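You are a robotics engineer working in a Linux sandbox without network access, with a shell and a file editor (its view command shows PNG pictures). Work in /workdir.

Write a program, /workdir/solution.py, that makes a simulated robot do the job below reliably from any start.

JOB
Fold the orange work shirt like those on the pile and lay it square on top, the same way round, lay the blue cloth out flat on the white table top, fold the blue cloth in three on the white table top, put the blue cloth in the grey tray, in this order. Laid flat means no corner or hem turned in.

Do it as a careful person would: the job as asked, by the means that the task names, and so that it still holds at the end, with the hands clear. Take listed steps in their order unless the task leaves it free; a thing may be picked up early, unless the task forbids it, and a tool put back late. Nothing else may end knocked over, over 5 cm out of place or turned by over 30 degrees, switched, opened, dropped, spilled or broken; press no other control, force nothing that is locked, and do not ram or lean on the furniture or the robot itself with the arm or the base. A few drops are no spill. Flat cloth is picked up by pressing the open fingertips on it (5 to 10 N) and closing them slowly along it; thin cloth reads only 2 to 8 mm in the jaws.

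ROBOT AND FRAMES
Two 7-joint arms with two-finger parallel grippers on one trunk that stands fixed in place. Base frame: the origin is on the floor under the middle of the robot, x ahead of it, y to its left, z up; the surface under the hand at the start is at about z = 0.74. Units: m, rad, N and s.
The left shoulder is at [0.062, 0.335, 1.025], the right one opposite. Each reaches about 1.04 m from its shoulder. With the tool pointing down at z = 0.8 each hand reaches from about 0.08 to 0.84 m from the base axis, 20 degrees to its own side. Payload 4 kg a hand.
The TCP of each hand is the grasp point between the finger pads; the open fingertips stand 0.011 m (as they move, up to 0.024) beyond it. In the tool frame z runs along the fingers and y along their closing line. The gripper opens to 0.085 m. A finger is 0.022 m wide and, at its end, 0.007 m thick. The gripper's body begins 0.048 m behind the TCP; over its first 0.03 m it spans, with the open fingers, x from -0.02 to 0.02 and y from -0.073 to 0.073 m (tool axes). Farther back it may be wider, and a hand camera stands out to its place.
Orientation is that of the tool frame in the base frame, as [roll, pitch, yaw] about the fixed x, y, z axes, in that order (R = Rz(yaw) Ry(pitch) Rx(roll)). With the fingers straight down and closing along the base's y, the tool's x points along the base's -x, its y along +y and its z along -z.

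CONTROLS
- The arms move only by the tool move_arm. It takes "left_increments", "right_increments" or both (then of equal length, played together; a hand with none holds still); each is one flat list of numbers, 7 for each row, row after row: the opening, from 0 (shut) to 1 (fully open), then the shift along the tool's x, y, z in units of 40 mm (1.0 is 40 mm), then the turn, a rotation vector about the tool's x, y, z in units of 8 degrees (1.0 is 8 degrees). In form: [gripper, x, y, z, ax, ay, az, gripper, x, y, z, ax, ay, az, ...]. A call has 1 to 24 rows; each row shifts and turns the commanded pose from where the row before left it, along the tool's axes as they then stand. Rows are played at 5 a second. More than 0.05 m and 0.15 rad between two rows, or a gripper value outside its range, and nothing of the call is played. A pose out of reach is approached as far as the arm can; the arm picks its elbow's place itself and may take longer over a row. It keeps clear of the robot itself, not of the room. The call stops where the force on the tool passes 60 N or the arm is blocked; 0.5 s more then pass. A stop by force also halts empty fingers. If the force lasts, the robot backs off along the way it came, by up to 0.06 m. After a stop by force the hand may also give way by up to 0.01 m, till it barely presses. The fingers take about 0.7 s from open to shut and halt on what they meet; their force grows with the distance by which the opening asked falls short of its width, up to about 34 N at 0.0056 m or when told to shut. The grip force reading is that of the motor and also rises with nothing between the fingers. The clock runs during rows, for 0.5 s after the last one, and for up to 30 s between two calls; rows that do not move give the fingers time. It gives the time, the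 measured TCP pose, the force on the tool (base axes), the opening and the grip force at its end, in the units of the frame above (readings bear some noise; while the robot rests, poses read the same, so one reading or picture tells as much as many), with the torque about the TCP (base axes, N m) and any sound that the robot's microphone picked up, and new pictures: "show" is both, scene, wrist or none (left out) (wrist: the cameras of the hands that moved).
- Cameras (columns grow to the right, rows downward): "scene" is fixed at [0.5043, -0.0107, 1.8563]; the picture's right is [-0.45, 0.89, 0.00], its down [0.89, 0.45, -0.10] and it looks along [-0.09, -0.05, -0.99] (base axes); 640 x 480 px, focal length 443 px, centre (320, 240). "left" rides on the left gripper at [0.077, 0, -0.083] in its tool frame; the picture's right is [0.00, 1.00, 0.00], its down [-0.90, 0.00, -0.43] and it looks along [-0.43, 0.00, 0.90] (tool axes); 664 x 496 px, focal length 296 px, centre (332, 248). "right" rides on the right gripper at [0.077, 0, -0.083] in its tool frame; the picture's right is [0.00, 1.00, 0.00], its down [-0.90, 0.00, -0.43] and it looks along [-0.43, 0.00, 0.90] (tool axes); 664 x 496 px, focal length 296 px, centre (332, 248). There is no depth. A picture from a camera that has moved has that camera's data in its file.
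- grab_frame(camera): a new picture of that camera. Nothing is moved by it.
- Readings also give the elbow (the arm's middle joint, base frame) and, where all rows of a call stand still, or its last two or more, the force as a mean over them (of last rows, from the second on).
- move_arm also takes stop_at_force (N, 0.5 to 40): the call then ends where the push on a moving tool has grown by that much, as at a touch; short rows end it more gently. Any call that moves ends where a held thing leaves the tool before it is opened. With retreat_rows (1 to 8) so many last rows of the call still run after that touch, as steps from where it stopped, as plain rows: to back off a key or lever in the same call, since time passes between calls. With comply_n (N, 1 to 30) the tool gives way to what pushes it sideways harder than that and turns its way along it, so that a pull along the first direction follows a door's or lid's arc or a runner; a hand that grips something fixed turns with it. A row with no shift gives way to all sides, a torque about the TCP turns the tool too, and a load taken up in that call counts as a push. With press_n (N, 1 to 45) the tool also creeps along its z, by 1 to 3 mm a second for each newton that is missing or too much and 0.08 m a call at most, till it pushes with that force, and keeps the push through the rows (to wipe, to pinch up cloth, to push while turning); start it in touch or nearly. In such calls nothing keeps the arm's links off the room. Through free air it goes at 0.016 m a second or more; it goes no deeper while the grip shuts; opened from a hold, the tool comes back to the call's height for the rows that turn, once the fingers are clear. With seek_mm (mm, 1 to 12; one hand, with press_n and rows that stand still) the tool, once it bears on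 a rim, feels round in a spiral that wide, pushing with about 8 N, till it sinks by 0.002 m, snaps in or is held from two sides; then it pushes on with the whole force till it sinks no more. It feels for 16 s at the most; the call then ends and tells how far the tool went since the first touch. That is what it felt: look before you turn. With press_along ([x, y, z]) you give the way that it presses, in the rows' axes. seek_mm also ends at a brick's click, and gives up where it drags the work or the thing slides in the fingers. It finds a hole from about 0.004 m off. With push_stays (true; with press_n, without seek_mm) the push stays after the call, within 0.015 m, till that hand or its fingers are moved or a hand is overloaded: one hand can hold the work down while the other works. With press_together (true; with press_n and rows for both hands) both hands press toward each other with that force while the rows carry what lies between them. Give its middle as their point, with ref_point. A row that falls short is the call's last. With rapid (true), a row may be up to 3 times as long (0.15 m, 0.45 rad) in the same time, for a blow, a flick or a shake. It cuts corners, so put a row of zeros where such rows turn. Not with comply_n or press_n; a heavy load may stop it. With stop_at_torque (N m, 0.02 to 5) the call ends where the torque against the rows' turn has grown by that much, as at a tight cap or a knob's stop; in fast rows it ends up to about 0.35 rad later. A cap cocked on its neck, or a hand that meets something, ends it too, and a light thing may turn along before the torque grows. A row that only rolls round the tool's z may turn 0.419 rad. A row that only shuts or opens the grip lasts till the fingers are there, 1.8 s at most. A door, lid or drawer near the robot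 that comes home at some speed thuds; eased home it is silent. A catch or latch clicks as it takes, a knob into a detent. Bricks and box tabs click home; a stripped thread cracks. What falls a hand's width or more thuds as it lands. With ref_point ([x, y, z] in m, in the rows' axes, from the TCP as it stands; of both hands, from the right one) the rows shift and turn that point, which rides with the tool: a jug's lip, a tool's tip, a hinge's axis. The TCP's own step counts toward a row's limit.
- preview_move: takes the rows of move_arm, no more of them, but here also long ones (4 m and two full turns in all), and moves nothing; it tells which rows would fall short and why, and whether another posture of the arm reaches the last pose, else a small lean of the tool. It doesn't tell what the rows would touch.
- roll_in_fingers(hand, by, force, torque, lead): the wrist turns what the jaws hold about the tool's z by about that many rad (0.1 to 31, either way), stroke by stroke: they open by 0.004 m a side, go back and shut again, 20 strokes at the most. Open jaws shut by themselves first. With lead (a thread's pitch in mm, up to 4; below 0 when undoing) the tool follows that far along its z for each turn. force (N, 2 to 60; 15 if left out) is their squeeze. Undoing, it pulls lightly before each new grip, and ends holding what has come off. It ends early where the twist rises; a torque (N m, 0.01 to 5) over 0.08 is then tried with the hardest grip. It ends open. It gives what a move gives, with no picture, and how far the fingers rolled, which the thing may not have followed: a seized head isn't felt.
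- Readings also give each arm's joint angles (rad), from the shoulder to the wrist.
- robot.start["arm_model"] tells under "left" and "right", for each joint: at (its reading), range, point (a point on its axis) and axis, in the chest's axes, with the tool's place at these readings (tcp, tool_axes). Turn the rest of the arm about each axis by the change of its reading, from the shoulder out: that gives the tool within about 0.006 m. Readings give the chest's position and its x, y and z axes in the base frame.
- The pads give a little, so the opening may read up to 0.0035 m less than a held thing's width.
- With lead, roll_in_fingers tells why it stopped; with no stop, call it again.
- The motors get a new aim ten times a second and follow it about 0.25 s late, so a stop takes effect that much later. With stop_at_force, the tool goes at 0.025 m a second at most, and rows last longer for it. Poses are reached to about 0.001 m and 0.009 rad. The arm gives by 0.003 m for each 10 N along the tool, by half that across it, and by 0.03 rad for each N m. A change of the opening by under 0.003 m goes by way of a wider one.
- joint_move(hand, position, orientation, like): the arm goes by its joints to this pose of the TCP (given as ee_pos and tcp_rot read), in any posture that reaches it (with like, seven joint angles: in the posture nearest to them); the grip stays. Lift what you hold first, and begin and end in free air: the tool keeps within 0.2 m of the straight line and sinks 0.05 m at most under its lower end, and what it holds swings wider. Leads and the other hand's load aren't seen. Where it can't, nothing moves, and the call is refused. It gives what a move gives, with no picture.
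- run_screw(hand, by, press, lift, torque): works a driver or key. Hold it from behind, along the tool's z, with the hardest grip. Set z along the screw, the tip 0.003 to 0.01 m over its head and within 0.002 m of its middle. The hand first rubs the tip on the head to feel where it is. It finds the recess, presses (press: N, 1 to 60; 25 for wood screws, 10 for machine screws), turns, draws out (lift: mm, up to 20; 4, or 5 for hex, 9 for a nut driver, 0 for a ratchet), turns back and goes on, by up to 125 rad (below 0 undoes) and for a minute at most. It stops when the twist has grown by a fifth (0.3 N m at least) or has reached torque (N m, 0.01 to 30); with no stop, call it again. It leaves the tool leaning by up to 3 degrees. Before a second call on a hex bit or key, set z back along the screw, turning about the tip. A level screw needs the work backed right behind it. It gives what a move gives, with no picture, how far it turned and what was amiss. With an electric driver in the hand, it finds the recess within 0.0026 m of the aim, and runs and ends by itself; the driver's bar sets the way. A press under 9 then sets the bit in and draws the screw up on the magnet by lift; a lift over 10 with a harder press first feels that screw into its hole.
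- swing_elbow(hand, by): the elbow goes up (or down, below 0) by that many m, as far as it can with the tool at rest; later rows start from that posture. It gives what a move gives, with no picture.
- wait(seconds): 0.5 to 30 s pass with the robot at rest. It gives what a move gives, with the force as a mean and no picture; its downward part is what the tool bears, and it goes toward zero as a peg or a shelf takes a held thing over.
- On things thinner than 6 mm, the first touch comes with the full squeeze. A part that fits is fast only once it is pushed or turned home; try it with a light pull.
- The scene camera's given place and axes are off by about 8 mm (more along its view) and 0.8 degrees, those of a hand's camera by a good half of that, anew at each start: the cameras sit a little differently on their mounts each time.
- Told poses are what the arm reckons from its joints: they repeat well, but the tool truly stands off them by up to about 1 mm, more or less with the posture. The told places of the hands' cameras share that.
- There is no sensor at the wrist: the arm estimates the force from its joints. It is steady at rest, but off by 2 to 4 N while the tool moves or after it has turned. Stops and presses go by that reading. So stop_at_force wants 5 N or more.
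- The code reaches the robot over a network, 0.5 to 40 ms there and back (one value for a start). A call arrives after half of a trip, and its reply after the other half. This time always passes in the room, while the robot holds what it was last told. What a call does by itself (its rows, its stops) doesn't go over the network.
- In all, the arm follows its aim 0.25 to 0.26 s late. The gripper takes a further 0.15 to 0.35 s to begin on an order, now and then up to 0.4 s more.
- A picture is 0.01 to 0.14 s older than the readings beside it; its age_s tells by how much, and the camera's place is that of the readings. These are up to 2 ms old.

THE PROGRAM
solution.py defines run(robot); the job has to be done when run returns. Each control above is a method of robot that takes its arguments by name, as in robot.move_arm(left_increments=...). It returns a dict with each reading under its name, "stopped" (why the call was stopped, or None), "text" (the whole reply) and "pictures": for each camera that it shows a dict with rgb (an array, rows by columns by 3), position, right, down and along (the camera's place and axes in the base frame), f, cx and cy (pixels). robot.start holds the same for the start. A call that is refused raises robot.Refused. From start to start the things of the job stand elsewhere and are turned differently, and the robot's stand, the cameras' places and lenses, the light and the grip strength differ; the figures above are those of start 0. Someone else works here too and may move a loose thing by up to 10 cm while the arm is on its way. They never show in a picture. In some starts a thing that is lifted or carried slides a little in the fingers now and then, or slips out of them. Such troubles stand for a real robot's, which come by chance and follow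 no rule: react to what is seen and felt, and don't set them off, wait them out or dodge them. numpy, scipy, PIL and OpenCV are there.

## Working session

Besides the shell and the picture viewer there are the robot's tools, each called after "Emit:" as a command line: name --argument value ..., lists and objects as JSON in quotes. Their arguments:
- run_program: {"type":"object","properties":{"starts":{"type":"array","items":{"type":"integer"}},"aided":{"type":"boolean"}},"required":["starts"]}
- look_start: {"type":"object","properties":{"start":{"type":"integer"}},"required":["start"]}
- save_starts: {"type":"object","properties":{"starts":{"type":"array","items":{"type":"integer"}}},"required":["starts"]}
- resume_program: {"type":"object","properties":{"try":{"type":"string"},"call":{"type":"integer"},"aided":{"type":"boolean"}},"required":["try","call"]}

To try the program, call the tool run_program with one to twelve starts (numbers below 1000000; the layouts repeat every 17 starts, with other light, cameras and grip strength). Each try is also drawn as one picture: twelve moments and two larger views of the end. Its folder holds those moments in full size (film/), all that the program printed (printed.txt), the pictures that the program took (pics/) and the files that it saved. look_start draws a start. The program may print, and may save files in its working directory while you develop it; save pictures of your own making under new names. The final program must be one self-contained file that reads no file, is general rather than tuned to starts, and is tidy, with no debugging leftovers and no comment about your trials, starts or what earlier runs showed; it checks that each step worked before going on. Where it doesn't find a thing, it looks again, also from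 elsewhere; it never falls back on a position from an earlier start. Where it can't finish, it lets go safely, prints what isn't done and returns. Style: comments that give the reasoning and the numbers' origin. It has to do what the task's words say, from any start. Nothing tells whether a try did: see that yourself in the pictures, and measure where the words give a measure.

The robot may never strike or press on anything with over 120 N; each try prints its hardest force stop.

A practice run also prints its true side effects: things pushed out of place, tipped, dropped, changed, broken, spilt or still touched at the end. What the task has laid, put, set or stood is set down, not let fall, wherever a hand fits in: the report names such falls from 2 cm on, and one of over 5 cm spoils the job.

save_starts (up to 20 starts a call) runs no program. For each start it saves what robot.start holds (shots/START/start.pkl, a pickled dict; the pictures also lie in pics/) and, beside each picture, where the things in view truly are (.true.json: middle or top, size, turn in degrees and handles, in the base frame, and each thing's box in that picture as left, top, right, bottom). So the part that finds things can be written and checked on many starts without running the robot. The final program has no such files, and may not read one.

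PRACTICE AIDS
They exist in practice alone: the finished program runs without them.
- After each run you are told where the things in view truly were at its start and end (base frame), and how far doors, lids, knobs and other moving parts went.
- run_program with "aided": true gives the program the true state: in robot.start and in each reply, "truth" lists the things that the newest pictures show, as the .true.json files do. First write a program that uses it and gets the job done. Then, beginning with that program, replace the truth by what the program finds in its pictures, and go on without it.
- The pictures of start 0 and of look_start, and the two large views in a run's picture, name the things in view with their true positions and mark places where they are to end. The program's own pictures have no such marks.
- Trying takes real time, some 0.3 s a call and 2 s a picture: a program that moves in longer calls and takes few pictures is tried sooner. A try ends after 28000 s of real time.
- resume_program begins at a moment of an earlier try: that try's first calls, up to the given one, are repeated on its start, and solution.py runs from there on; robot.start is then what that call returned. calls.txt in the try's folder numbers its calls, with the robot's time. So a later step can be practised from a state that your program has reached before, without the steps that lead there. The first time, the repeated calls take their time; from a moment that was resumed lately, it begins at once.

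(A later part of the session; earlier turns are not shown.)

View /workdir/runs/085_start213/film.png

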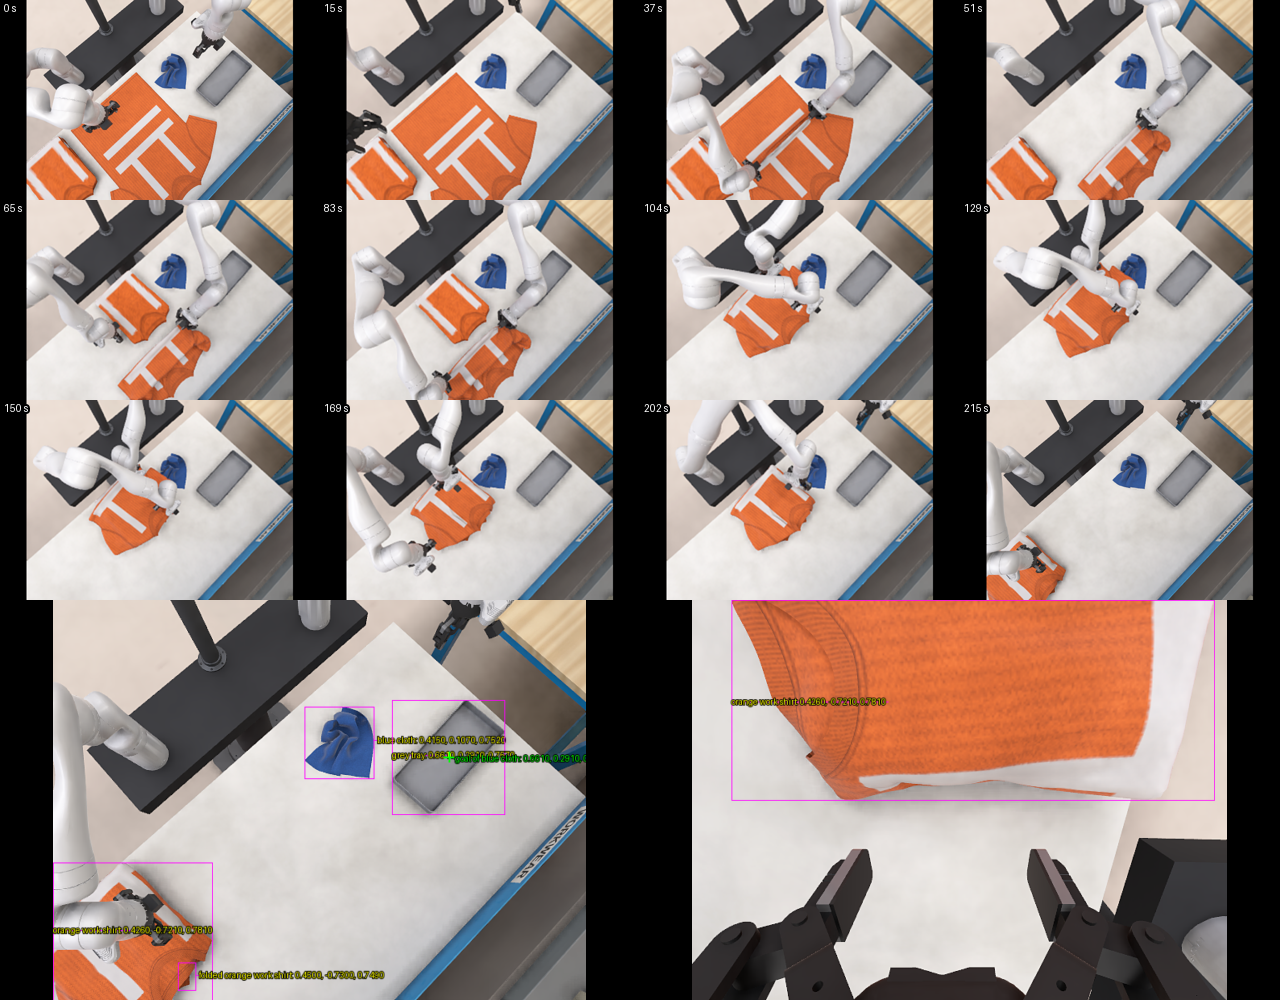

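View /workdir/tmp/m1.jpg

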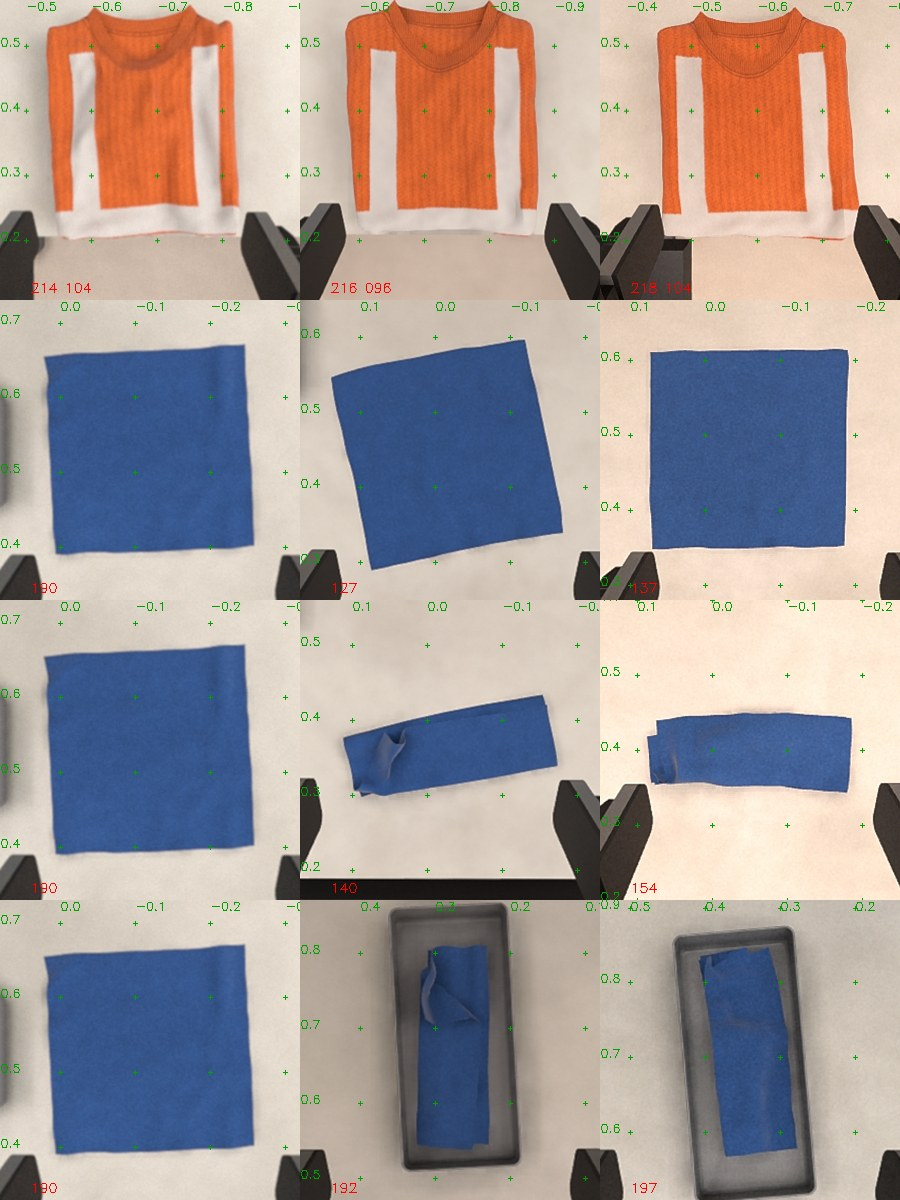

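View /workdir/tmp/m.jpg

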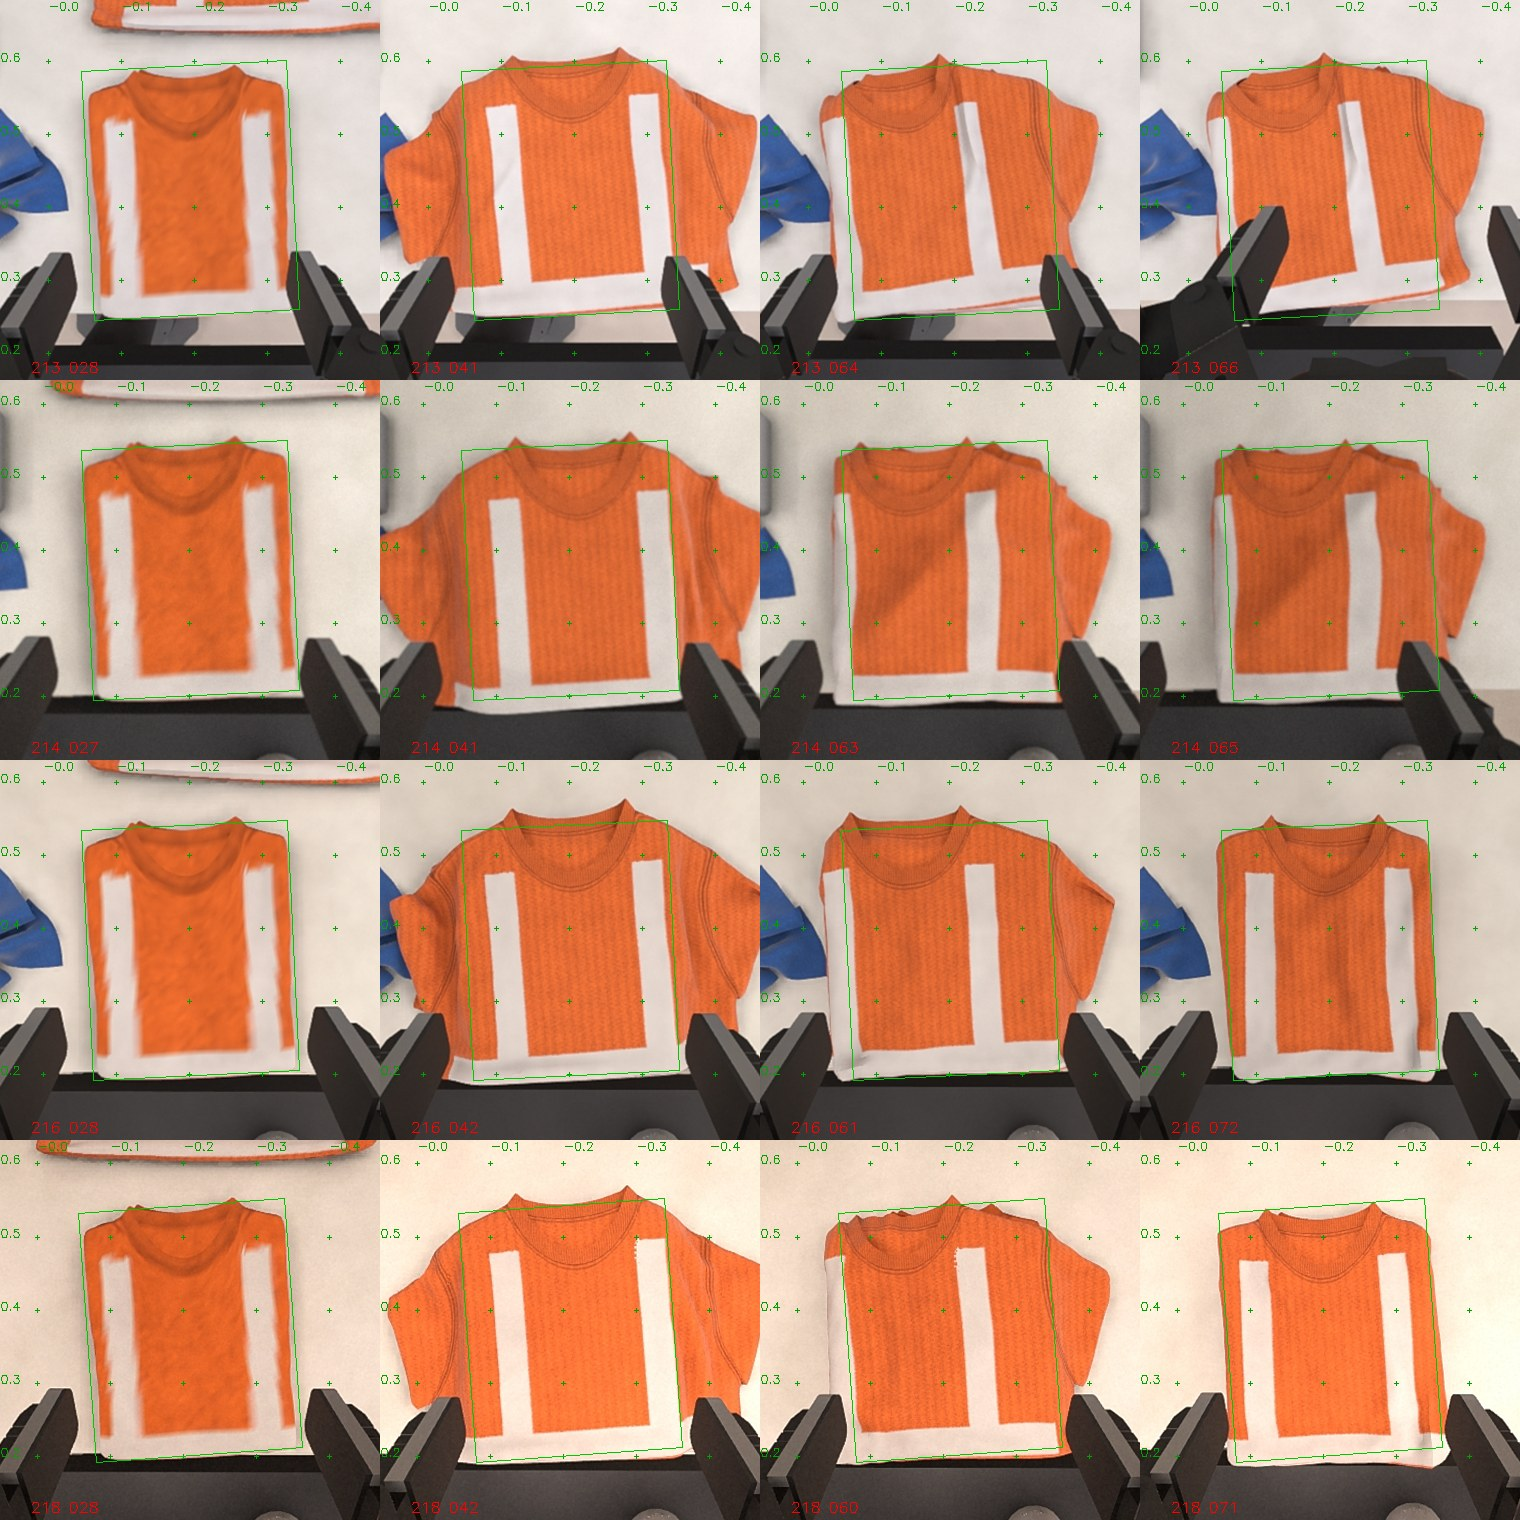

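```bash
cd /workdir && ls && wc -l src/*.py solution.py && cat src/m1_arms.py
```

```text
brief.sh
build.sh
check.py
hm.py
kin.py
last.py
lg.sh
meas.py
mk.sh
mont.py
pics
rect.py
runs
sh.sh
sheet.py
shots
solution.py
src
start0
steps.py
t_all.py
t_c.py
t_eyes.py
t_fake.py
t_flat.py
t_plan.py
tmp
tools.py
views.py
   162 src/base.py
    82 src/dev.py
    24 src/e1.py
    60 src/e2.py
    36 src/e3.py
    68 src/e4.py
    94 src/e5.py
    81 src/e6.py
    30 src/e6p.py
    24 src/e7.py
   354 src/m1_arms.py
   202 src/m2_eyes.py
   270 src/m3_shirt.py
   485 src/m4_cloth.py
     2 src/nocloth.py
     9 src/noshirt.py
     5 src/sig.py
     4 src/v1.py
    10 src/v2.py
     9 src/v3.py
     9 src/v4.py
    24 src/x1.py
    34 src/x10.py
    32 src/x11.py
    29 src/x12.py
    40 src/x13.py
    43 src/x14.py
    43 src/x15.py
    74 src/x16.py
    20 src/x17.py
    29 src/x18.py
     8 src/x19.py
    21 src/x2.py
    20 src/x3.py
    28 src/x4.py
    15 src/x5.py
    31 src/x6.py
    30 src/x7.py
    22 src/x8.py
    14 src/x9.py
    13 src/xlib.py
  1311 solution.py
  3901 total
"""Fold the work shirt onto its pile, then spread the blue cloth, fold it in three and put it in the tray.

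Cloth only folds neatly when it is held at two points, and a folded shirt falls open when it is
carried. The pile, though, stands where only the right hand reaches. So the pile is slid in front
of the robot, the shirt is folded on top of it with both hands, and the pile is slid back. Likewise
a tray that only the left hand reaches is drawn near to be loaded, and then put back.

All places come from the hand cameras, whose pictures are laid out on level planes. Lengths are in
m and angles in rad, in the base frame.
"""
import itertools

import cv2
import numpy as np
from scipy import ndimage
from scipy.spatial.transform import Rotation

LEFT, RIGHT = 'left', 'right'
X, Y, Z = np.eye(3)
QUARTER = np.pi / 2
TABLE = 0.74                    # height of the table top, from the task


class Trouble(Exception):
    """A step went wrong; the message says how."""


# ---------------------------------------------------------------- geometry

def unit(v):
    return v / (np.linalg.norm(v) + 1e-12)


def heading(angle):
    return np.array([np.cos(angle), np.sin(angle), 0.0])


def bearing(v):
    return float(np.arctan2(v[1], v[0]))


def wrap(angle, period=2 * np.pi):
    return (angle + period / 2) % period - period / 2


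def turn(axis, angle):
    return Rotation.from_rotvec(axis * angle).as_matrix()


def point(xy, height=0.0):
    """The point so high above the table at xy."""
    return np.array([xy[0], xy[1], TABLE + height])


class Place:
    """An origin on the table with a direction: `along` runs that way and `across` to its left."""

    def __init__(self, origin, yaw):
        self.origin, self.yaw = point(origin), yaw
        self.along, self.across = heading(yaw), heading(yaw + QUARTER)

    def at(self, along, across=0.0, height=0.0):
        return self.origin + along * self.along + across * self.across + height * Z

    def local(self, points):
        return (np.asarray(points)[..., :2] - self.origin[:2]) @ np.array([self.along[:2], self.across[:2]]).T


# ---------------------------------------------------------------- arms

# From the arm model: the wrist lies 0.31 behind the TCP and can be 0.245 to 0.735 from the shoulder.
SHOULDER = {LEFT: np.array([0.06, 0.33, 1.025]), RIGHT: np.array([0.06, -0.33, 1.025])}
SPAN = (0.28, 0.715)
TIP = 0.023                     # shut fingertips beyond the TCP; all targets below are for this point
WRIST = 0.31 + TIP
JAW = 0.085
CAMERA = np.array([0.077, 0.0, -0.083 - TIP])   # hand camera, from the fingertips, in tool axes
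CAMERA_TILT = 0.445             # between its view and the fingers
ELBOW_UP = [0, 0.5, 0, 1.3, 0, 1.2, 0]          # a posture with the wrist roll in mid-range
PRESS = 8                       # N, the middle of what the task gives for picking up cloth
SMOOTH = 7                      # N, enough to take the cloth along when it is smoothed
PAT = 12                        # N, enough to make the layers under a hump slide apart
SHORT = 'a hand could not reach its place'
EMPTY = 0.0008                  # shut jaws read 0; two thicknesses of cloth read about 0.002


def tool(yaw=0.0, ahead=0.0, left=0.0):
    """Fingers down with the camera on the side `yaw`, then tipped to point ahead and to the left."""
    return turn(X, left) @ turn(-Y, ahead) @ turn(Z, yaw) @ np.diag([1.0, -1.0, -1.0])


def within_reach(hand, tip, rot, level=False):
    """Lean the tool as little as the arm's reach needs; with `level`, both fingertips stay equally high."""
    axes = [rot[:, 1]] if level else []
    for axis in axes + [unit(np.cross(Z, tip - SHOULDER[hand]))]:
        for lean in np.arange(0, 0.95 if axes and axis is axes[0] else 1.5, 0.02):
            for sign in (1, -1):
                leant = turn(axis, sign * lean) @ rot
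                if SPAN[0] <= np.linalg.norm(tip - WRIST * leant[:, 2] - SHOULDER[hand]) <= SPAN[1]:
                    return leant
    return rot


def pose(hand, tip, rot, grip=None):
    return tip, within_reach(hand, tip, rot), grip


def easy_yaw(hand, yaw, *moments):
    """Of the two ways round for a grip, the one that keeps the wrist roll farthest from its stops.

    The roll is in mid-range when the camera faces away from the shoulder. Each moment is a place
    and the turn that the hand will have made there.
    """
    return min((yaw, yaw + np.pi), key=lambda y: max(
        abs(wrap(y + by - bearing(tip - SHOULDER[hand]))) for tip, by in moments))


def other(hand):
    return LEFT if hand == RIGHT else RIGHT


class Arms:
    """Moves the two hands through way points (fingertip place, tool axes, opening; None keeps it)."""

    def __init__(self, robot):
        self.robot = robot
        self.now = dict(robot.start)
        self.grip = {hand: min(1.0, self.gap(hand) / JAW) for hand in SHOULDER}

    def rot(self, hand):
        return Rotation.from_euler('xyz', self.now[hand + '_tcp_rot']).as_matrix()

    def tip(self, hand):
        return np.array(self.now[hand + '_ee_pos']) + TIP * self.rot(hand)[:, 2]

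    def gap(self, hand):
        return self.now[hand + '_opening']

    def rows(self, hand, poses):
        """The poses as increments in the tool's axes, each held under the limit for a row."""
        rot = self.rot(hand)
        tcp = self.tip(hand) - TIP * rot[:, 2]
        rows = []
        for tip, goal, grip in poses:
            shift = rot.T @ (tip - TIP * goal[:, 2] - tcp)
            twist = Rotation.from_matrix(rot.T @ goal).as_rotvec()
            shift *= min(1.0, 0.0495 / (np.linalg.norm(shift) + 1e-9))
            twist *= min(1.0, 0.148 / (np.linalg.norm(twist) + 1e-9))
            rows += [np.clip(grip, 0, 1), *shift / 0.04, *twist / np.radians(8)]
            tcp, rot = tcp + rot @ shift, rot @ turn(twist, 1.0)
        return [float(value) for value in rows]

    def play(self, paths, **options):
        """Play one pose a row, in calls of 24 rows at most. Returns why it stopped, or None."""
        count, first = len(next(iter(paths.values()))), 0
        while first < count:
            calls = -(-(count - first) // 24)
            last = first + -(-(count - first) // calls)
            rows = {hand + '_increments': self.rows(hand, path[first:last]) for hand, path in paths.items()}
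            reply = self.robot.move_arm(**rows, **options)
            self.now.update(reply)
            self.grip.update({hand: path[last - 1][2] for hand, path in paths.items()})
            misses = np.max([[np.linalg.norm(self.tip(hand) - tip) for tip, _, _ in path[first:last]]
                             for hand, path in paths.items()], axis=0)
            if reply['stopped']:
                # Cloth that was let go while pressed is only reported as lost when the open hand lifts.
                if 'held thing' not in reply['stopped'] or any(path[first][2] == 0 for path in paths.values()):
                    return reply['stopped']
                last = first + 1 + int(np.argmin(misses[:-1])) if len(misses) > 1 else last
            elif misses[-1] > 0.015 and 'out of reach' in reply['text']:
                return SHORT
            first = last
        return None

    def attempt(self, ways, step=0.045, **options):
        """Take each hand along its way points; the legs of the two hands last equally long."""
        start = {hand: (self.tip(hand), self.rot(hand), self.grip[hand]) for hand in ways}
        paths = {hand: [] for hand in ways}
        for leg in range(max(map(len, ways.values()))):
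            end = {hand: tuple(old if new is None else new
                               for old, new in zip(start[hand], way[min(leg, len(way) - 1)]))
                   for hand, way in ways.items()}
            twist = {hand: Rotation.from_matrix(start[hand][1].T @ end[hand][1]).as_rotvec() for hand in ways}
            count = int(np.ceil(max(max(np.linalg.norm(end[hand][0] - start[hand][0]) / step,
                                        np.linalg.norm(twist[hand]) / 0.14, 1) for hand in ways) - 0.01))
            for hand in ways:
                (tip, rot, grip), (to_tip, _, to_grip) = start[hand], end[hand]
                paths[hand] += [(tip + s * (to_tip - tip), rot @ turn(twist[hand], s), grip + s * (to_grip - grip))
                                for s in np.arange(1, count + 1) / count]
            start = end
        return self.play(paths, **options)

    def move(self, ways, step=0.045):
        why = self.attempt(ways, step)
        if why:
            raise Trouble(why)

    def raised(self, hand, height=0.14):
        """The way point straight above the hand, clear of everything on the table."""
        tip = self.tip(hand)
        return pose(hand, point(tip, max(height, tip[2] - TABLE)), self.rot(hand))

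    def falls_short(self, ways):
        """Go along ways through free air; returns whether a hand could not get to the end."""
        why = self.attempt(ways)
        if why and why != SHORT:
            raise Trouble(why)
        return bool(why)

    def way_aside(self, hand):
        """The way to a place on the hand's own side, out of the other arm's way."""
        side = np.sign(SHOULDER[hand][1])
        way = [self.raised(hand), (point((0.45, side * 0.42), 0.22), tool(), None)]
        if abs(self.tip(LEFT)[1] - self.tip(RIGHT)[1]) < 0.2:
            # One hand stands behind the other, so it first leaves sideways.
            way.insert(1, pose(hand, way[0][0] + 0.2 * side * Y, self.rot(hand)))
        return way

    def stand_aside(self, hand, afresh=False):
        way = self.way_aside(hand)
        away = np.linalg.norm(self.tip(hand) - way[-1][0]) > 0.05
        if away and self.falls_short({hand: way}) or afresh or self.twisted(hand):
            self.unwind(hand, *way[-1][:2])

    def twisted(self, hand):
        """Whether the wrist has flipped over on its way, or a roll joint has wound up toward its stop at 3.05."""
        joints = self.now[hand + '_joint angles']
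        return joints[5] < 0 or max(abs(joints[k]) for k in (0, 2, 4)) > 2.1

    def unwind(self, hand, tip, rot):
        """Go to a pose by the joints, to start from a known posture."""
        # That may dip by 0.05, so a low hand first climbs, and rolls its wrist away from the stop for that.
        for _ in range(5):
            if self.tip(hand)[2] < TABLE + 0.1:
                back = -0.14 * np.sign(self.now[hand + '_joint angles'][6] * SHOULDER[hand][1])
                self.attempt({hand: [(self.tip(hand) + 0.04 * Z, self.rot(hand) @ turn(Z, back), None)]})
        tcp = tip - TIP * rot[:, 2]
        try:
            self.now.update(self.robot.joint_move(
                hand=hand, position=[float(v) for v in tcp],
                orientation=[float(v) for v in Rotation.from_matrix(rot).as_euler('xyz')], like=ELBOW_UP))
        except self.robot.Refused:
            self.attempt({hand: [self.raised(hand), (tip, rot, None)]})

    def approach(self, ways):
        """Rise, and come down along the ways to where work begins.

        The arm picks its own posture, and a shoulder or a wrist may come out mirrored. It would then soon
        meet a stop or the other arm, so the hands go aside, take a known posture and come down again.
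        """
        def from_here():
            return {hand: [self.raised(hand, max(0.1, way[0][0][2] - TABLE))] + way for hand, way in ways.items()}

        if self.falls_short(from_here()) or any(
                self.twisted(hand) or self.now[hand + '_joint angles'][1] < -0.3 for hand in ways):
            self.attempt({hand: [self.raised(hand)] for hand in ways})
            for hand in sorted(ways):
                self.stand_aside(hand, afresh=True)
            self.move(from_here())

    def picture(self, hand):
        return self.robot.grab_frame(camera=hand)['pictures'][hand]

    def look(self, hand, xy, height=0.48):
        """A picture from straight above xy, with the fingers open and the other hand aside."""
        rot = tool(0, CAMERA_TILT)
        goal = pose(hand, point(xy, height) - rot @ CAMERA, rot, 1.0)
        ways = {hand: [self.raised(hand), goal, goal]}
        spare = other(hand)
        if np.linalg.norm((self.tip(spare) - goal[0])[:2]) < 0.5:
            ways[spare] = self.way_aside(spare)
            ways[hand] = ways[hand][:1] * (len(ways[spare]) - 1) + [goal, goal]
        short = self.falls_short(ways)
        if short:
            self.stand_aside(spare)
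        if short or self.twisted(hand):
            self.unwind(hand, *goal[:2])
        return self.picture(hand)

    def pinch(self, spots, opening, toward=None, lead=None):
        """Press the open fingertips on the cloth at each (place, tool axes) and shut them along it.

        The finger on the side `toward` stays put, so the cloth on that side is not dragged. The hand
        `lead` takes its place first, for spots where one arm lies across the other.
        """
        ways = {}
        for hand, (tip, rot) in spots.items():
            # A leaning finger is 0.022 wide and the fingers are apart, so a corner of one touches first.
            lowest = 0.011 * abs(rot[2, 0]) + JAW / 2 * opening * abs(rot[2, 1])
            above = pose(hand, tip + 0.08 * Z, rot, opening)
            ways[hand] = [above] + [(tip + (lowest + height) * Z, rot, opening) for height in (0.012, 0.005)]
            if lead:
                beside = pose(hand, tip + 0.1 * Z + 0.2 * Y * np.sign(SHOULDER[hand][1]), rot, opening)
                ways[hand].insert(0, above if hand == lead else beside)
        self.approach(ways)
        self.stroke(toward or dict.fromkeys(spots, 0 * Z), opening, 0.0, PRESS)

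    def stroke(self, toward, first, last, force):
        """Press down and slowly change the opening, while the finger on the side `toward` stays put."""
        downs = [self.rot(hand).T @ -Z for hand in toward]
        if downs[0] @ downs[-1] < 0.97:
            # One call presses only one way in the tools' axes, so hands that lean differently take turns.
            for hand in toward:
                self.stroke({hand: toward[hand]}, first, last, force)
            return
        steps = int(abs(last - first) * JAW / 0.005)
        grips = [first] * 6 + list(np.linspace(first, last, steps + 1)[1:]) + [last]
        why = self.play({hand: [(self.tip(hand) + (first - grip) * JAW / 2 * way, self.rot(hand), grip) for grip in grips]
                         for hand, way in toward.items()},
                        press_n=force, press_along=[float(v) for v in unit(sum(downs))])
        if why:
            raise Trouble(why)

    def smooth(self, toward, opening):
        """Let go by undoing the pinch: opened along the cloth, the fingers draw its ridge flat again."""
        self.stroke(toward, 0.0, opening, SMOOTH)

    def wipe(self, hand, way):
        """Press the shut fingertips on the cloth and draw it along the (place, tool yaw) way points."""
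        tip, rot, _ = pose(hand, point(way[0][0]), tool(way[0][1]))
        lowest = 0.011 * (abs(rot[2, 0]) + abs(rot[2, 1]))
        self.approach({hand: [(tip + height * Z, rot, 0.0) for height in (0.07, lowest + 0.012, lowest + 0.005)]})
        why = self.attempt({hand: [(None, None, None)] * 6}, press_n=PRESS)
        height = self.tip(hand)[2] - TABLE
        why = why or self.attempt({hand: [pose(hand, point(xy, height), tool(yaw)) for xy, yaw in way[1:]]}, press_n=PRESS)
        if why:
            raise Trouble(why)

    def pat(self, hand, tips, yaw, aslant=0 * Z):
        """Press a hump down at each of these points on it, coming from the side `aslant`.

        The hand lifts between the points, or it would drag the cloth.
        """
        self.stand_aside(other(hand))
        for tip in tips:
            self.approach({hand: [pose(hand, tip + height * (Z + aslant), tool(yaw), 0.5) for height in (0.05, 0.0)]})
            self.attempt({hand: [(None, None, None)] * 8}, press_n=PAT)

    def release(self, hands, opening=0.4):
        self.move({hand: [(None, None, opening)] * 2 for hand in hands})

    def let_go(self):
        """Set down whatever the hands still hold, open them and lift them clear."""
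        holding = [hand for hand in SHOULDER if self.grip[hand] == 0 and self.holds([hand])]
        if holding:
            self.attempt({hand: [pose(hand, point(self.tip(hand), 0.015), self.rot(hand))] for hand in holding},
                         0.02, stop_at_force=10)
        self.attempt({hand: [(None, None, max(0.5, self.grip[hand]))] * 2 for hand in SHOULDER})
        self.attempt({hand: [self.raised(hand)] for hand in SHOULDER})

    def holds(self, hands):
        return all(self.gap(hand) > EMPTY for hand in hands)
```

```bash
cd /workdir && cat src/m3_shirt.py
```

```text
# ---------------------------------------------------------------- the shirt

# The pile and the shirt, measured in the pictures, in the axes of their landmark.
PILE_HEIGHT = 0.039
PILE_HALF = 0.141               # half its width
PILE_NEAR, PILE_FAR = -0.031, 0.311
PILE_MIDDLE = 0.164             # the middle of its weight, along its length
SLEEVE_END = 0.372              # from the middle of the flat shirt
HALF_FOLD = -0.039              # a cross fold here, less what its rounding takes, gives the pile's length
HANG = 0.365                    # length of the shirt that hangs from that fold, below the fingertips
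HOLD = 0.2                      # it hangs flat from two points this far from its middle
BENCH_Y = -0.2                  # where the pile is worked on: the left hand just reaches its right edge
SIDE_GRIPS = {LEFT: 0.005, RIGHT: 0.226}    # along a side fold: near the cross fold, and just short of the hem
RIDGE = 0.85                    # opening for that pinch; a narrower one hardly catches the lower two of the four layers
GATHER = RIDGE * JAW / 2        # it draws in this much cloth from each side
FOUR_LAYERS = 0.005             # the upper two alone read less than this in the jaws
# For each side fold: how far from the shirt's middle it is pinched, and how far from the pile's it is let go.
# Both fingers must stand on the pile, so the left fold is pinched too far in and laid too far out. The right
# fold then draws the front across, and the left one rolls into its place. Let go, a ridge falls 0.022 outward.
SIDE_FOLDS = {1: (0.121, 0.143), -1: (0.148, PILE_HALF - 0.022)}


def orange_things(view):
    """The orange patches that could be shirts, largest first, as the places of their cells."""
    mask = cv2.morphologyEx(view.orange.astype(np.uint8), cv2.MORPH_OPEN, disc(0.003))
    return [spread_of(patch) for patch in patches(mask, 0.012)]


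def locate(arms, guess, height, middle, what):
    """Look for a shirt's landmark from above its middle; if it is not there, look around."""
    for shift in ((0, 0), (0.06, -0.1), (0.06, 0.1), (-0.06, 0)):
        near = Place(guess.at(*shift), guess.yaw)
        view = View(arms.look(RIGHT, near.at(middle)), height)
        place = find_panel(view, near)
        if place is not None and np.abs(near.local(place.origin)).max() > 0.06:
            view = View(arms.look(RIGHT, place.at(middle)), height)
            place = find_panel(view, place)
        if place is not None:
            return place, view
    raise Trouble(what + ' is not to be seen')


def survey(arms):
    """Rough places of the loose shirt and of the pile, from high above the right half of the table."""
    picture = arms.picture(RIGHT)
    for xy in ((0.5, -0.55), (0.5, -0.25), None):
        things = orange_things(View(picture, 0.02))
        if len(things) > 1:
            shirt = things[0]
            pile = max(things[1:], key=lambda cells: np.abs(cells[:, 1].mean() - shirt[:, 1].mean()))
            # Both collars show above the fingers, so the landmarks are reckoned from them.
            return [Place((cells[:, 0].max() - PILE_FAR - 0.02, (cells[:, 1].min() + cells[:, 1].max()) / 2), 0.0)
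                    for cells in (shirt, pile)]
        if xy:
            picture = arms.look(RIGHT, xy, 0.55)
    raise Trouble('the shirt and its pile are not both to be seen')


def crosswise(hand, yaw, lean=0.0):
    """A grip that shuts along the shirt. The left hand leans in, as it has to reach far to the right."""
    return turn(heading(yaw), -0.6 if hand == LEFT else lean) @ tool(yaw - QUARTER)


def take_crosswise(arms, line, half_span, opening):
    """Pinch the shirt at two points of a line across it, once more where a hand gets nothing."""
    hands = {LEFT: half_span, RIGHT: -half_span}
    for _ in range(3):
        spots = {hand: line.at(0, across) for hand, across in hands.items()}
        arms.pinch({hand: (tip, within_reach(hand, tip, crosswise(hand, line.yaw), level=True))
                    for hand, tip in spots.items()}, opening)
        hands = {hand: across for hand, across in hands.items() if not arms.holds([hand])}
        if not hands:
            return
        arms.release(hands, opening)
        opening += 0.15
    raise Trouble('the fingers get no hold of the shirt')


def carry_crosswise(arms, half_span, way, lean=0.0):
    """Take the held line through (Place, along, height) way points."""
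    arms.move({hand: [pose(hand, place.at(along, side * half_span, height), crosswise(hand, place.yaw, lean))
                      for place, along, height in way] for hand, side in ((LEFT, 1), (RIGHT, -1))}, step=0.035)
    if not arms.holds([LEFT, RIGHT]):
        raise Trouble('the shirt slipped from the fingers')


def clear_the_front(arms, shirt, pile):
    """Lift the shirt at its cross fold and set it down behind the lane that the pile will take."""
    line = Place(shirt.at(HALF_FOLD), shirt.yaw)
    take_crosswise(arms, line, HOLD, 0.5)
    rest = Place((pile.at(PILE_FAR)[0] + 0.09, min(line.origin[1], BENCH_Y - 0.03)), 0.0)
    # Up until the hem is off the table; the slack is dropped behind, and the last 0.16 laid flat.
    carry_crosswise(arms, HOLD, [(line, 0.08, 0.2), (rest, 0.16, 0.33)])
    carry_crosswise(arms, HOLD, [(rest, 0.16, 0.17), (rest, 0.03, 0.035), (rest, 0, 0.015)])
    arms.release([LEFT, RIGHT])
    return rest


def abreast(tip, rot):
    """A way point for the right hand's fully open fingertips, which are 0.012 shorter than the shut ones."""
    return tip - 0.012 * Z, within_reach(RIGHT, tip - 0.012 * Z, rot, level=True), 1.0


def push_pile(arms, pile, goal):
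    """Slide the pile sideways until its landmark is at the goal, with the two open fingers abreast."""
    side = -np.sign(goal.origin[1] - pile.origin[1])

    def finger(place, gap, height):
        # A finger is 0.022 wide. A lean of 0.1 keeps the knuckles off a shirt on the pile.
        return abreast(place.at(PILE_MIDDLE, side * (PILE_HALF + 0.011 + gap), height),
                       tool(place.yaw - QUARTER, left=-0.1 * (side > 0)))

    arms.approach({RIGHT: [finger(pile, 0.022, 0.15), finger(pile, 0.022, 0.1)]})
    # Should the pile have been moved under the hand, a touch ends this move and it is looked at again.
    if arms.attempt({RIGHT: [finger(pile, 0.022, 0.03)]}, stop_at_force=10):
        return
    # The lowest shirt is 0.02 thick, and fingers that meet it above its middle ride up on it. They
    # stay just high enough to pass over flat cloth, and meet it slowly.
    low = 0.0045
    if not arms.attempt({RIGHT: [finger(pile, 0.022, low), finger(pile, -0.02, low)]}, 0.01):
        arms.attempt({RIGHT: [finger(goal, 0, low), finger(goal, 0.02, low)]}, 0.025)


def slide_pile(arms, pile, goal, height):
    """Push the pile, whose top is at that height, until it is seen at the goal; returns where it then is."""
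    for _ in range(4):
        push_pile(arms, pile, goal)
        side = -np.sign(goal.origin[1] - pile.origin[1])
        beside = Place((pile.origin[0], arms.tip(RIGHT)[1] - side * (PILE_HALF + 0.03)), goal.yaw)
        pile, _ = locate(arms, beside, height, 0.14, 'the pile')
        if abs(goal.local(pile.origin)[1]) < 0.025:
            return pile
    raise Trouble('the pile would not slide')


def find_fold_edge(view, guess, pile):
    """The middle of the half-folded shirt's near edge."""
    cells = spread_of(cv2.morphologyEx(view.orange.astype(np.uint8), cv2.MORPH_OPEN, disc(0.003)))
    along, across = pile.local(cells).T
    local = guess.local(cells[(along > PILE_FAR + 0.045) | (np.abs(across) > PILE_HALF + 0.03)])
    local = local[(np.abs(local[:, 0]) < 0.12) & (np.abs(local[:, 1]) < 0.4)]
    # The middle of that edge is white like the table, but its two ends are orange.
    ends = []
    for side in (1, -1):
        half = local[side * local[:, 1] > PILE_HALF + 0.03]
        if len(half) < 200:
            raise Trouble('an end of the cross fold is not to be seen')
        edge = np.percentile(half[:, 0], 0.5)
        ends.append(guess.at(edge, side * np.percentile(side * half[half[:, 0] < edge + 0.04, 1], 98)))
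    return Place((ends[0] + ends[1]) / 2, bearing(ends[0] - ends[1]) - QUARTER)


def lay_on_pile(arms, edge, pile):
    """Let the shirt hang from its cross fold and lay it on the pile, collar first, front up."""
    take_crosswise(arms, Place(edge.at(0.012), edge.yaw), HOLD, 0.55)
    # The pinch has gathered 0.035 of the length, which falls toward the robot when it is let go. A little to
    # the right, the left fold line comes to lie well on the pile.
    end = Place(pile.at(HALF_FOLD + 0.035, -0.016), pile.yaw)
    top = PILE_HEIGHT + HANG
    carry_crosswise(arms, HOLD, [(edge, 0.08, 0.2), (edge, 0.08, top + 0.03), (end, HANG, top + 0.03)])
    # Down at 45 degrees the cloth is laid without being dragged. The right hand leans to keep off its shoulder.
    carry_crosswise(arms, HOLD, [(end, HANG, top), (end, HANG - 0.04, top - 0.025),
                                 (end, 0.05, PILE_HEIGHT + 0.05), (end, 0, PILE_HEIGHT + 0.02)], lean=0.6)
    arms.release([LEFT, RIGHT])


def take_all_layers(arms, spots, rot):
    """Pinch the half-folded shirt on the pile at two spots, and lift it a little.

    Where the lower layers are caught by the very fingertips, they slip out on that lift, and would lie
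    in a lump under the fold. That hand sets down and pinches again, a little wider.
    """
    arms.pinch({hand: (tip, rot) for hand, tip in spots.items()}, RIDGE, lead=RIGHT)
    for tries_left in (3, 2, 1, 0):
        if all(arms.gap(hand) > FOUR_LAYERS for hand in spots) or not tries_left:
            arms.move({hand: [(tip + 0.07 * Z, rot, None)] for hand, tip in spots.items()}, step=0.02)
            if all(arms.gap(hand) > FOUR_LAYERS for hand in spots) or not tries_left:
                return
            arms.move({hand: [(tip + 0.012 * Z, rot, None)] for hand, tip in spots.items()}, step=0.02)
        weak = [hand for hand in spots if arms.gap(hand) <= FOUR_LAYERS]
        arms.release(weak, RIDGE + 0.08)
        arms.stroke(dict.fromkeys(weak, 0 * Z), RIDGE + 0.08, 0.0, PRESS + 2)


def fold_side(arms, shirt, pile, side):
    """Fold one side under (side 1 is the left): lift the fold line until the sleeve hangs free, carry
    it inward over the pile and lay it back down, so that the sleeve ends up beneath the front."""
    line, release = SIDE_FOLDS[side]
    # Beyond the far grip the shoulder flares, so the right fold, which sets the width, runs a little inward there.
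    taper = {LEFT: 0.0, RIGHT: 0.006 * (side < 0)}
    starts = {hand: shirt.at(along, side * (line - taper[hand]), PILE_HEIGHT) for hand, along in SIDE_GRIPS.items()}
    # The right fold draws the left one about 0.006 toward the robot, so that is laid as much ahead.
    ends = {hand: pile.at(along + 0.006 * (side > 0), side * (release - taper[hand]), PILE_HEIGHT)
            for hand, along in SIDE_GRIPS.items()}
    # Both hands lean so that the left wrist, under the right arm, keeps 0.27 ahead of the shoulders.
    rot = turn(Z, pile.yaw) @ tool(0, -np.arcsin(np.clip((0.33 - starts[LEFT][0]) / WRIST, 0, 0.5)))
    take_all_layers(arms, starts, rot)
    # The hanging sleeve flares 0.06 outward, and set straight down it would curl under. So it is carried
    # past its place, lowered until its end touches, and dragged. The second one comes to lie on the first.
    sleeve = SLEEVE_END - line - GATHER
    touch = sleeve - 0.02 + 0.012 * (side < 0)
    way = [(0.09, 0.12, 0.7), (sleeve + 0.025, touch + 0.04, 1), (sleeve + 0.095, touch + 0.03, 1),
           (sleeve + 0.095, touch, 1), (sleeve - 0.02, touch - 0.006, 1), (0.045, 0.04, 0.5), (0, 0.015, 0.3)]
    if not arms.holds(ends):
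        way = [(0.03, 0.03, 0)]
    # Lifted, the wrists lean apart to let the arms pass each other.
    apart = {LEFT: -0.6 if side > 0 else -0.3, RIGHT: 0.3}
    arms.move({hand: [(tip - side * inward * pile.across + height * Z, turn(X, apart[hand] * lean) @ rot, None)
                      for inward, height, lean in way] for hand, tip in ends.items()}, step=0.03)
    arms.release(ends, 0.35)


def overhang(view, pile):
    """How far the shirt reaches beyond the pile's left (1) and right (-1) edge, and beyond its far one (0)."""
    along, across = pile.local(orange_things(view)[0]).T
    return {side: np.percentile(side * across, 99.9) - PILE_HALF if side else np.percentile(along, 99.9) - PILE_FAR
            for side in (1, -1, 0)}


def fold_on_pile(arms, edge, pile):
    """Lay the half-folded shirt on the pile and fold both sides under; a side that still hangs out is folded again."""
    lay_on_pile(arms, edge, pile)
    shirt, view = locate(arms, pile, PILE_HEIGHT + 0.008, 0.14, 'the shirt')
    # Each fold raises the front by its layers. The left one lies 0.02 out until the right one is made.
    for side, height, allowed in ((1, 0.016, 0.055), (-1, 0.028, 0.03)):
        for _ in range(3):
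            fold_side(arms, shirt, pile, side)
            shirt, view = locate(arms, pile, PILE_HEIGHT + height, 0.14, 'the shirt')
            if overhang(view, pile)[side] < allowed:
                break


def even_up(arms, pile):
    """Nudge in what stands out over the right and the near edge, where the folds are loosest; pat the shirt down."""
    # The `across` of each edge points inward.
    right, near = Place(pile.at(0, -PILE_HALF), pile.yaw), Place(pile.at(PILE_NEAR), pile.yaw - QUARTER)
    for edge, yaw, spots in ((right, pile.yaw - QUARTER, (0.24, 0.13, 0.03)), (near, pile.yaw, (0.08, -0.08))):
        # A fold springs back by about 0.01, so the fingers go a little over the edge, just above the shirt beneath.
        way = [abreast(edge.at(along, -0.011 - gap, PILE_HEIGHT + 0.004), tool(yaw))
               for along in spots for gap in (0.04, -0.003, -0.003, 0.04)]
        arms.approach({RIGHT: [(way[0][0] + 0.09 * Z, *way[0][1:]), way[0]]})
        arms.move({RIGHT: way}, 0.025)
    # In the middle the sleeves lie loosely on each other.
    arms.pat(RIGHT, [pile.at(along, 0, PILE_HEIGHT + 0.03) for along in (0.17, 0.11, 0.05)], pile.yaw)


def do_shirt(arms):
    """Fold the shirt onto its pile; returns the pile's Place."""
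    shirt, pile = survey(arms)
    shirt, _ = locate(arms, shirt, 0.004, 0.08, 'the shirt')
    edge = clear_the_front(arms, shirt, pile)
    home, _ = locate(arms, pile, PILE_HEIGHT, 0.14, 'the pile')
    pile = slide_pile(arms, home, Place((home.origin[0], BENCH_Y), 0.0), PILE_HEIGHT)
    try:
        fold_on_pile(arms, find_fold_edge(View(arms.picture(RIGHT), 0.008), edge, pile), pile)
    except Trouble:
        # The pile goes back in any case.
        arms.let_go()
        arms.stand_aside(LEFT)
        push_pile(arms, pile, home)
        raise
    slide_pile(arms, pile, home, PILE_HEIGHT + 0.028)
    even_up(arms, home)
    shirt, view = locate(arms, home, PILE_HEIGHT + 0.02, 0.1, 'the shirt')
    # The task's 0.025, and 0.005 for the camera.
    if max(*map(abs, overhang(view, home).values()), *np.abs(home.local(shirt.origin))) > 0.03:
        raise Trouble('the shirt does not lie square on the pile')
    return home
```

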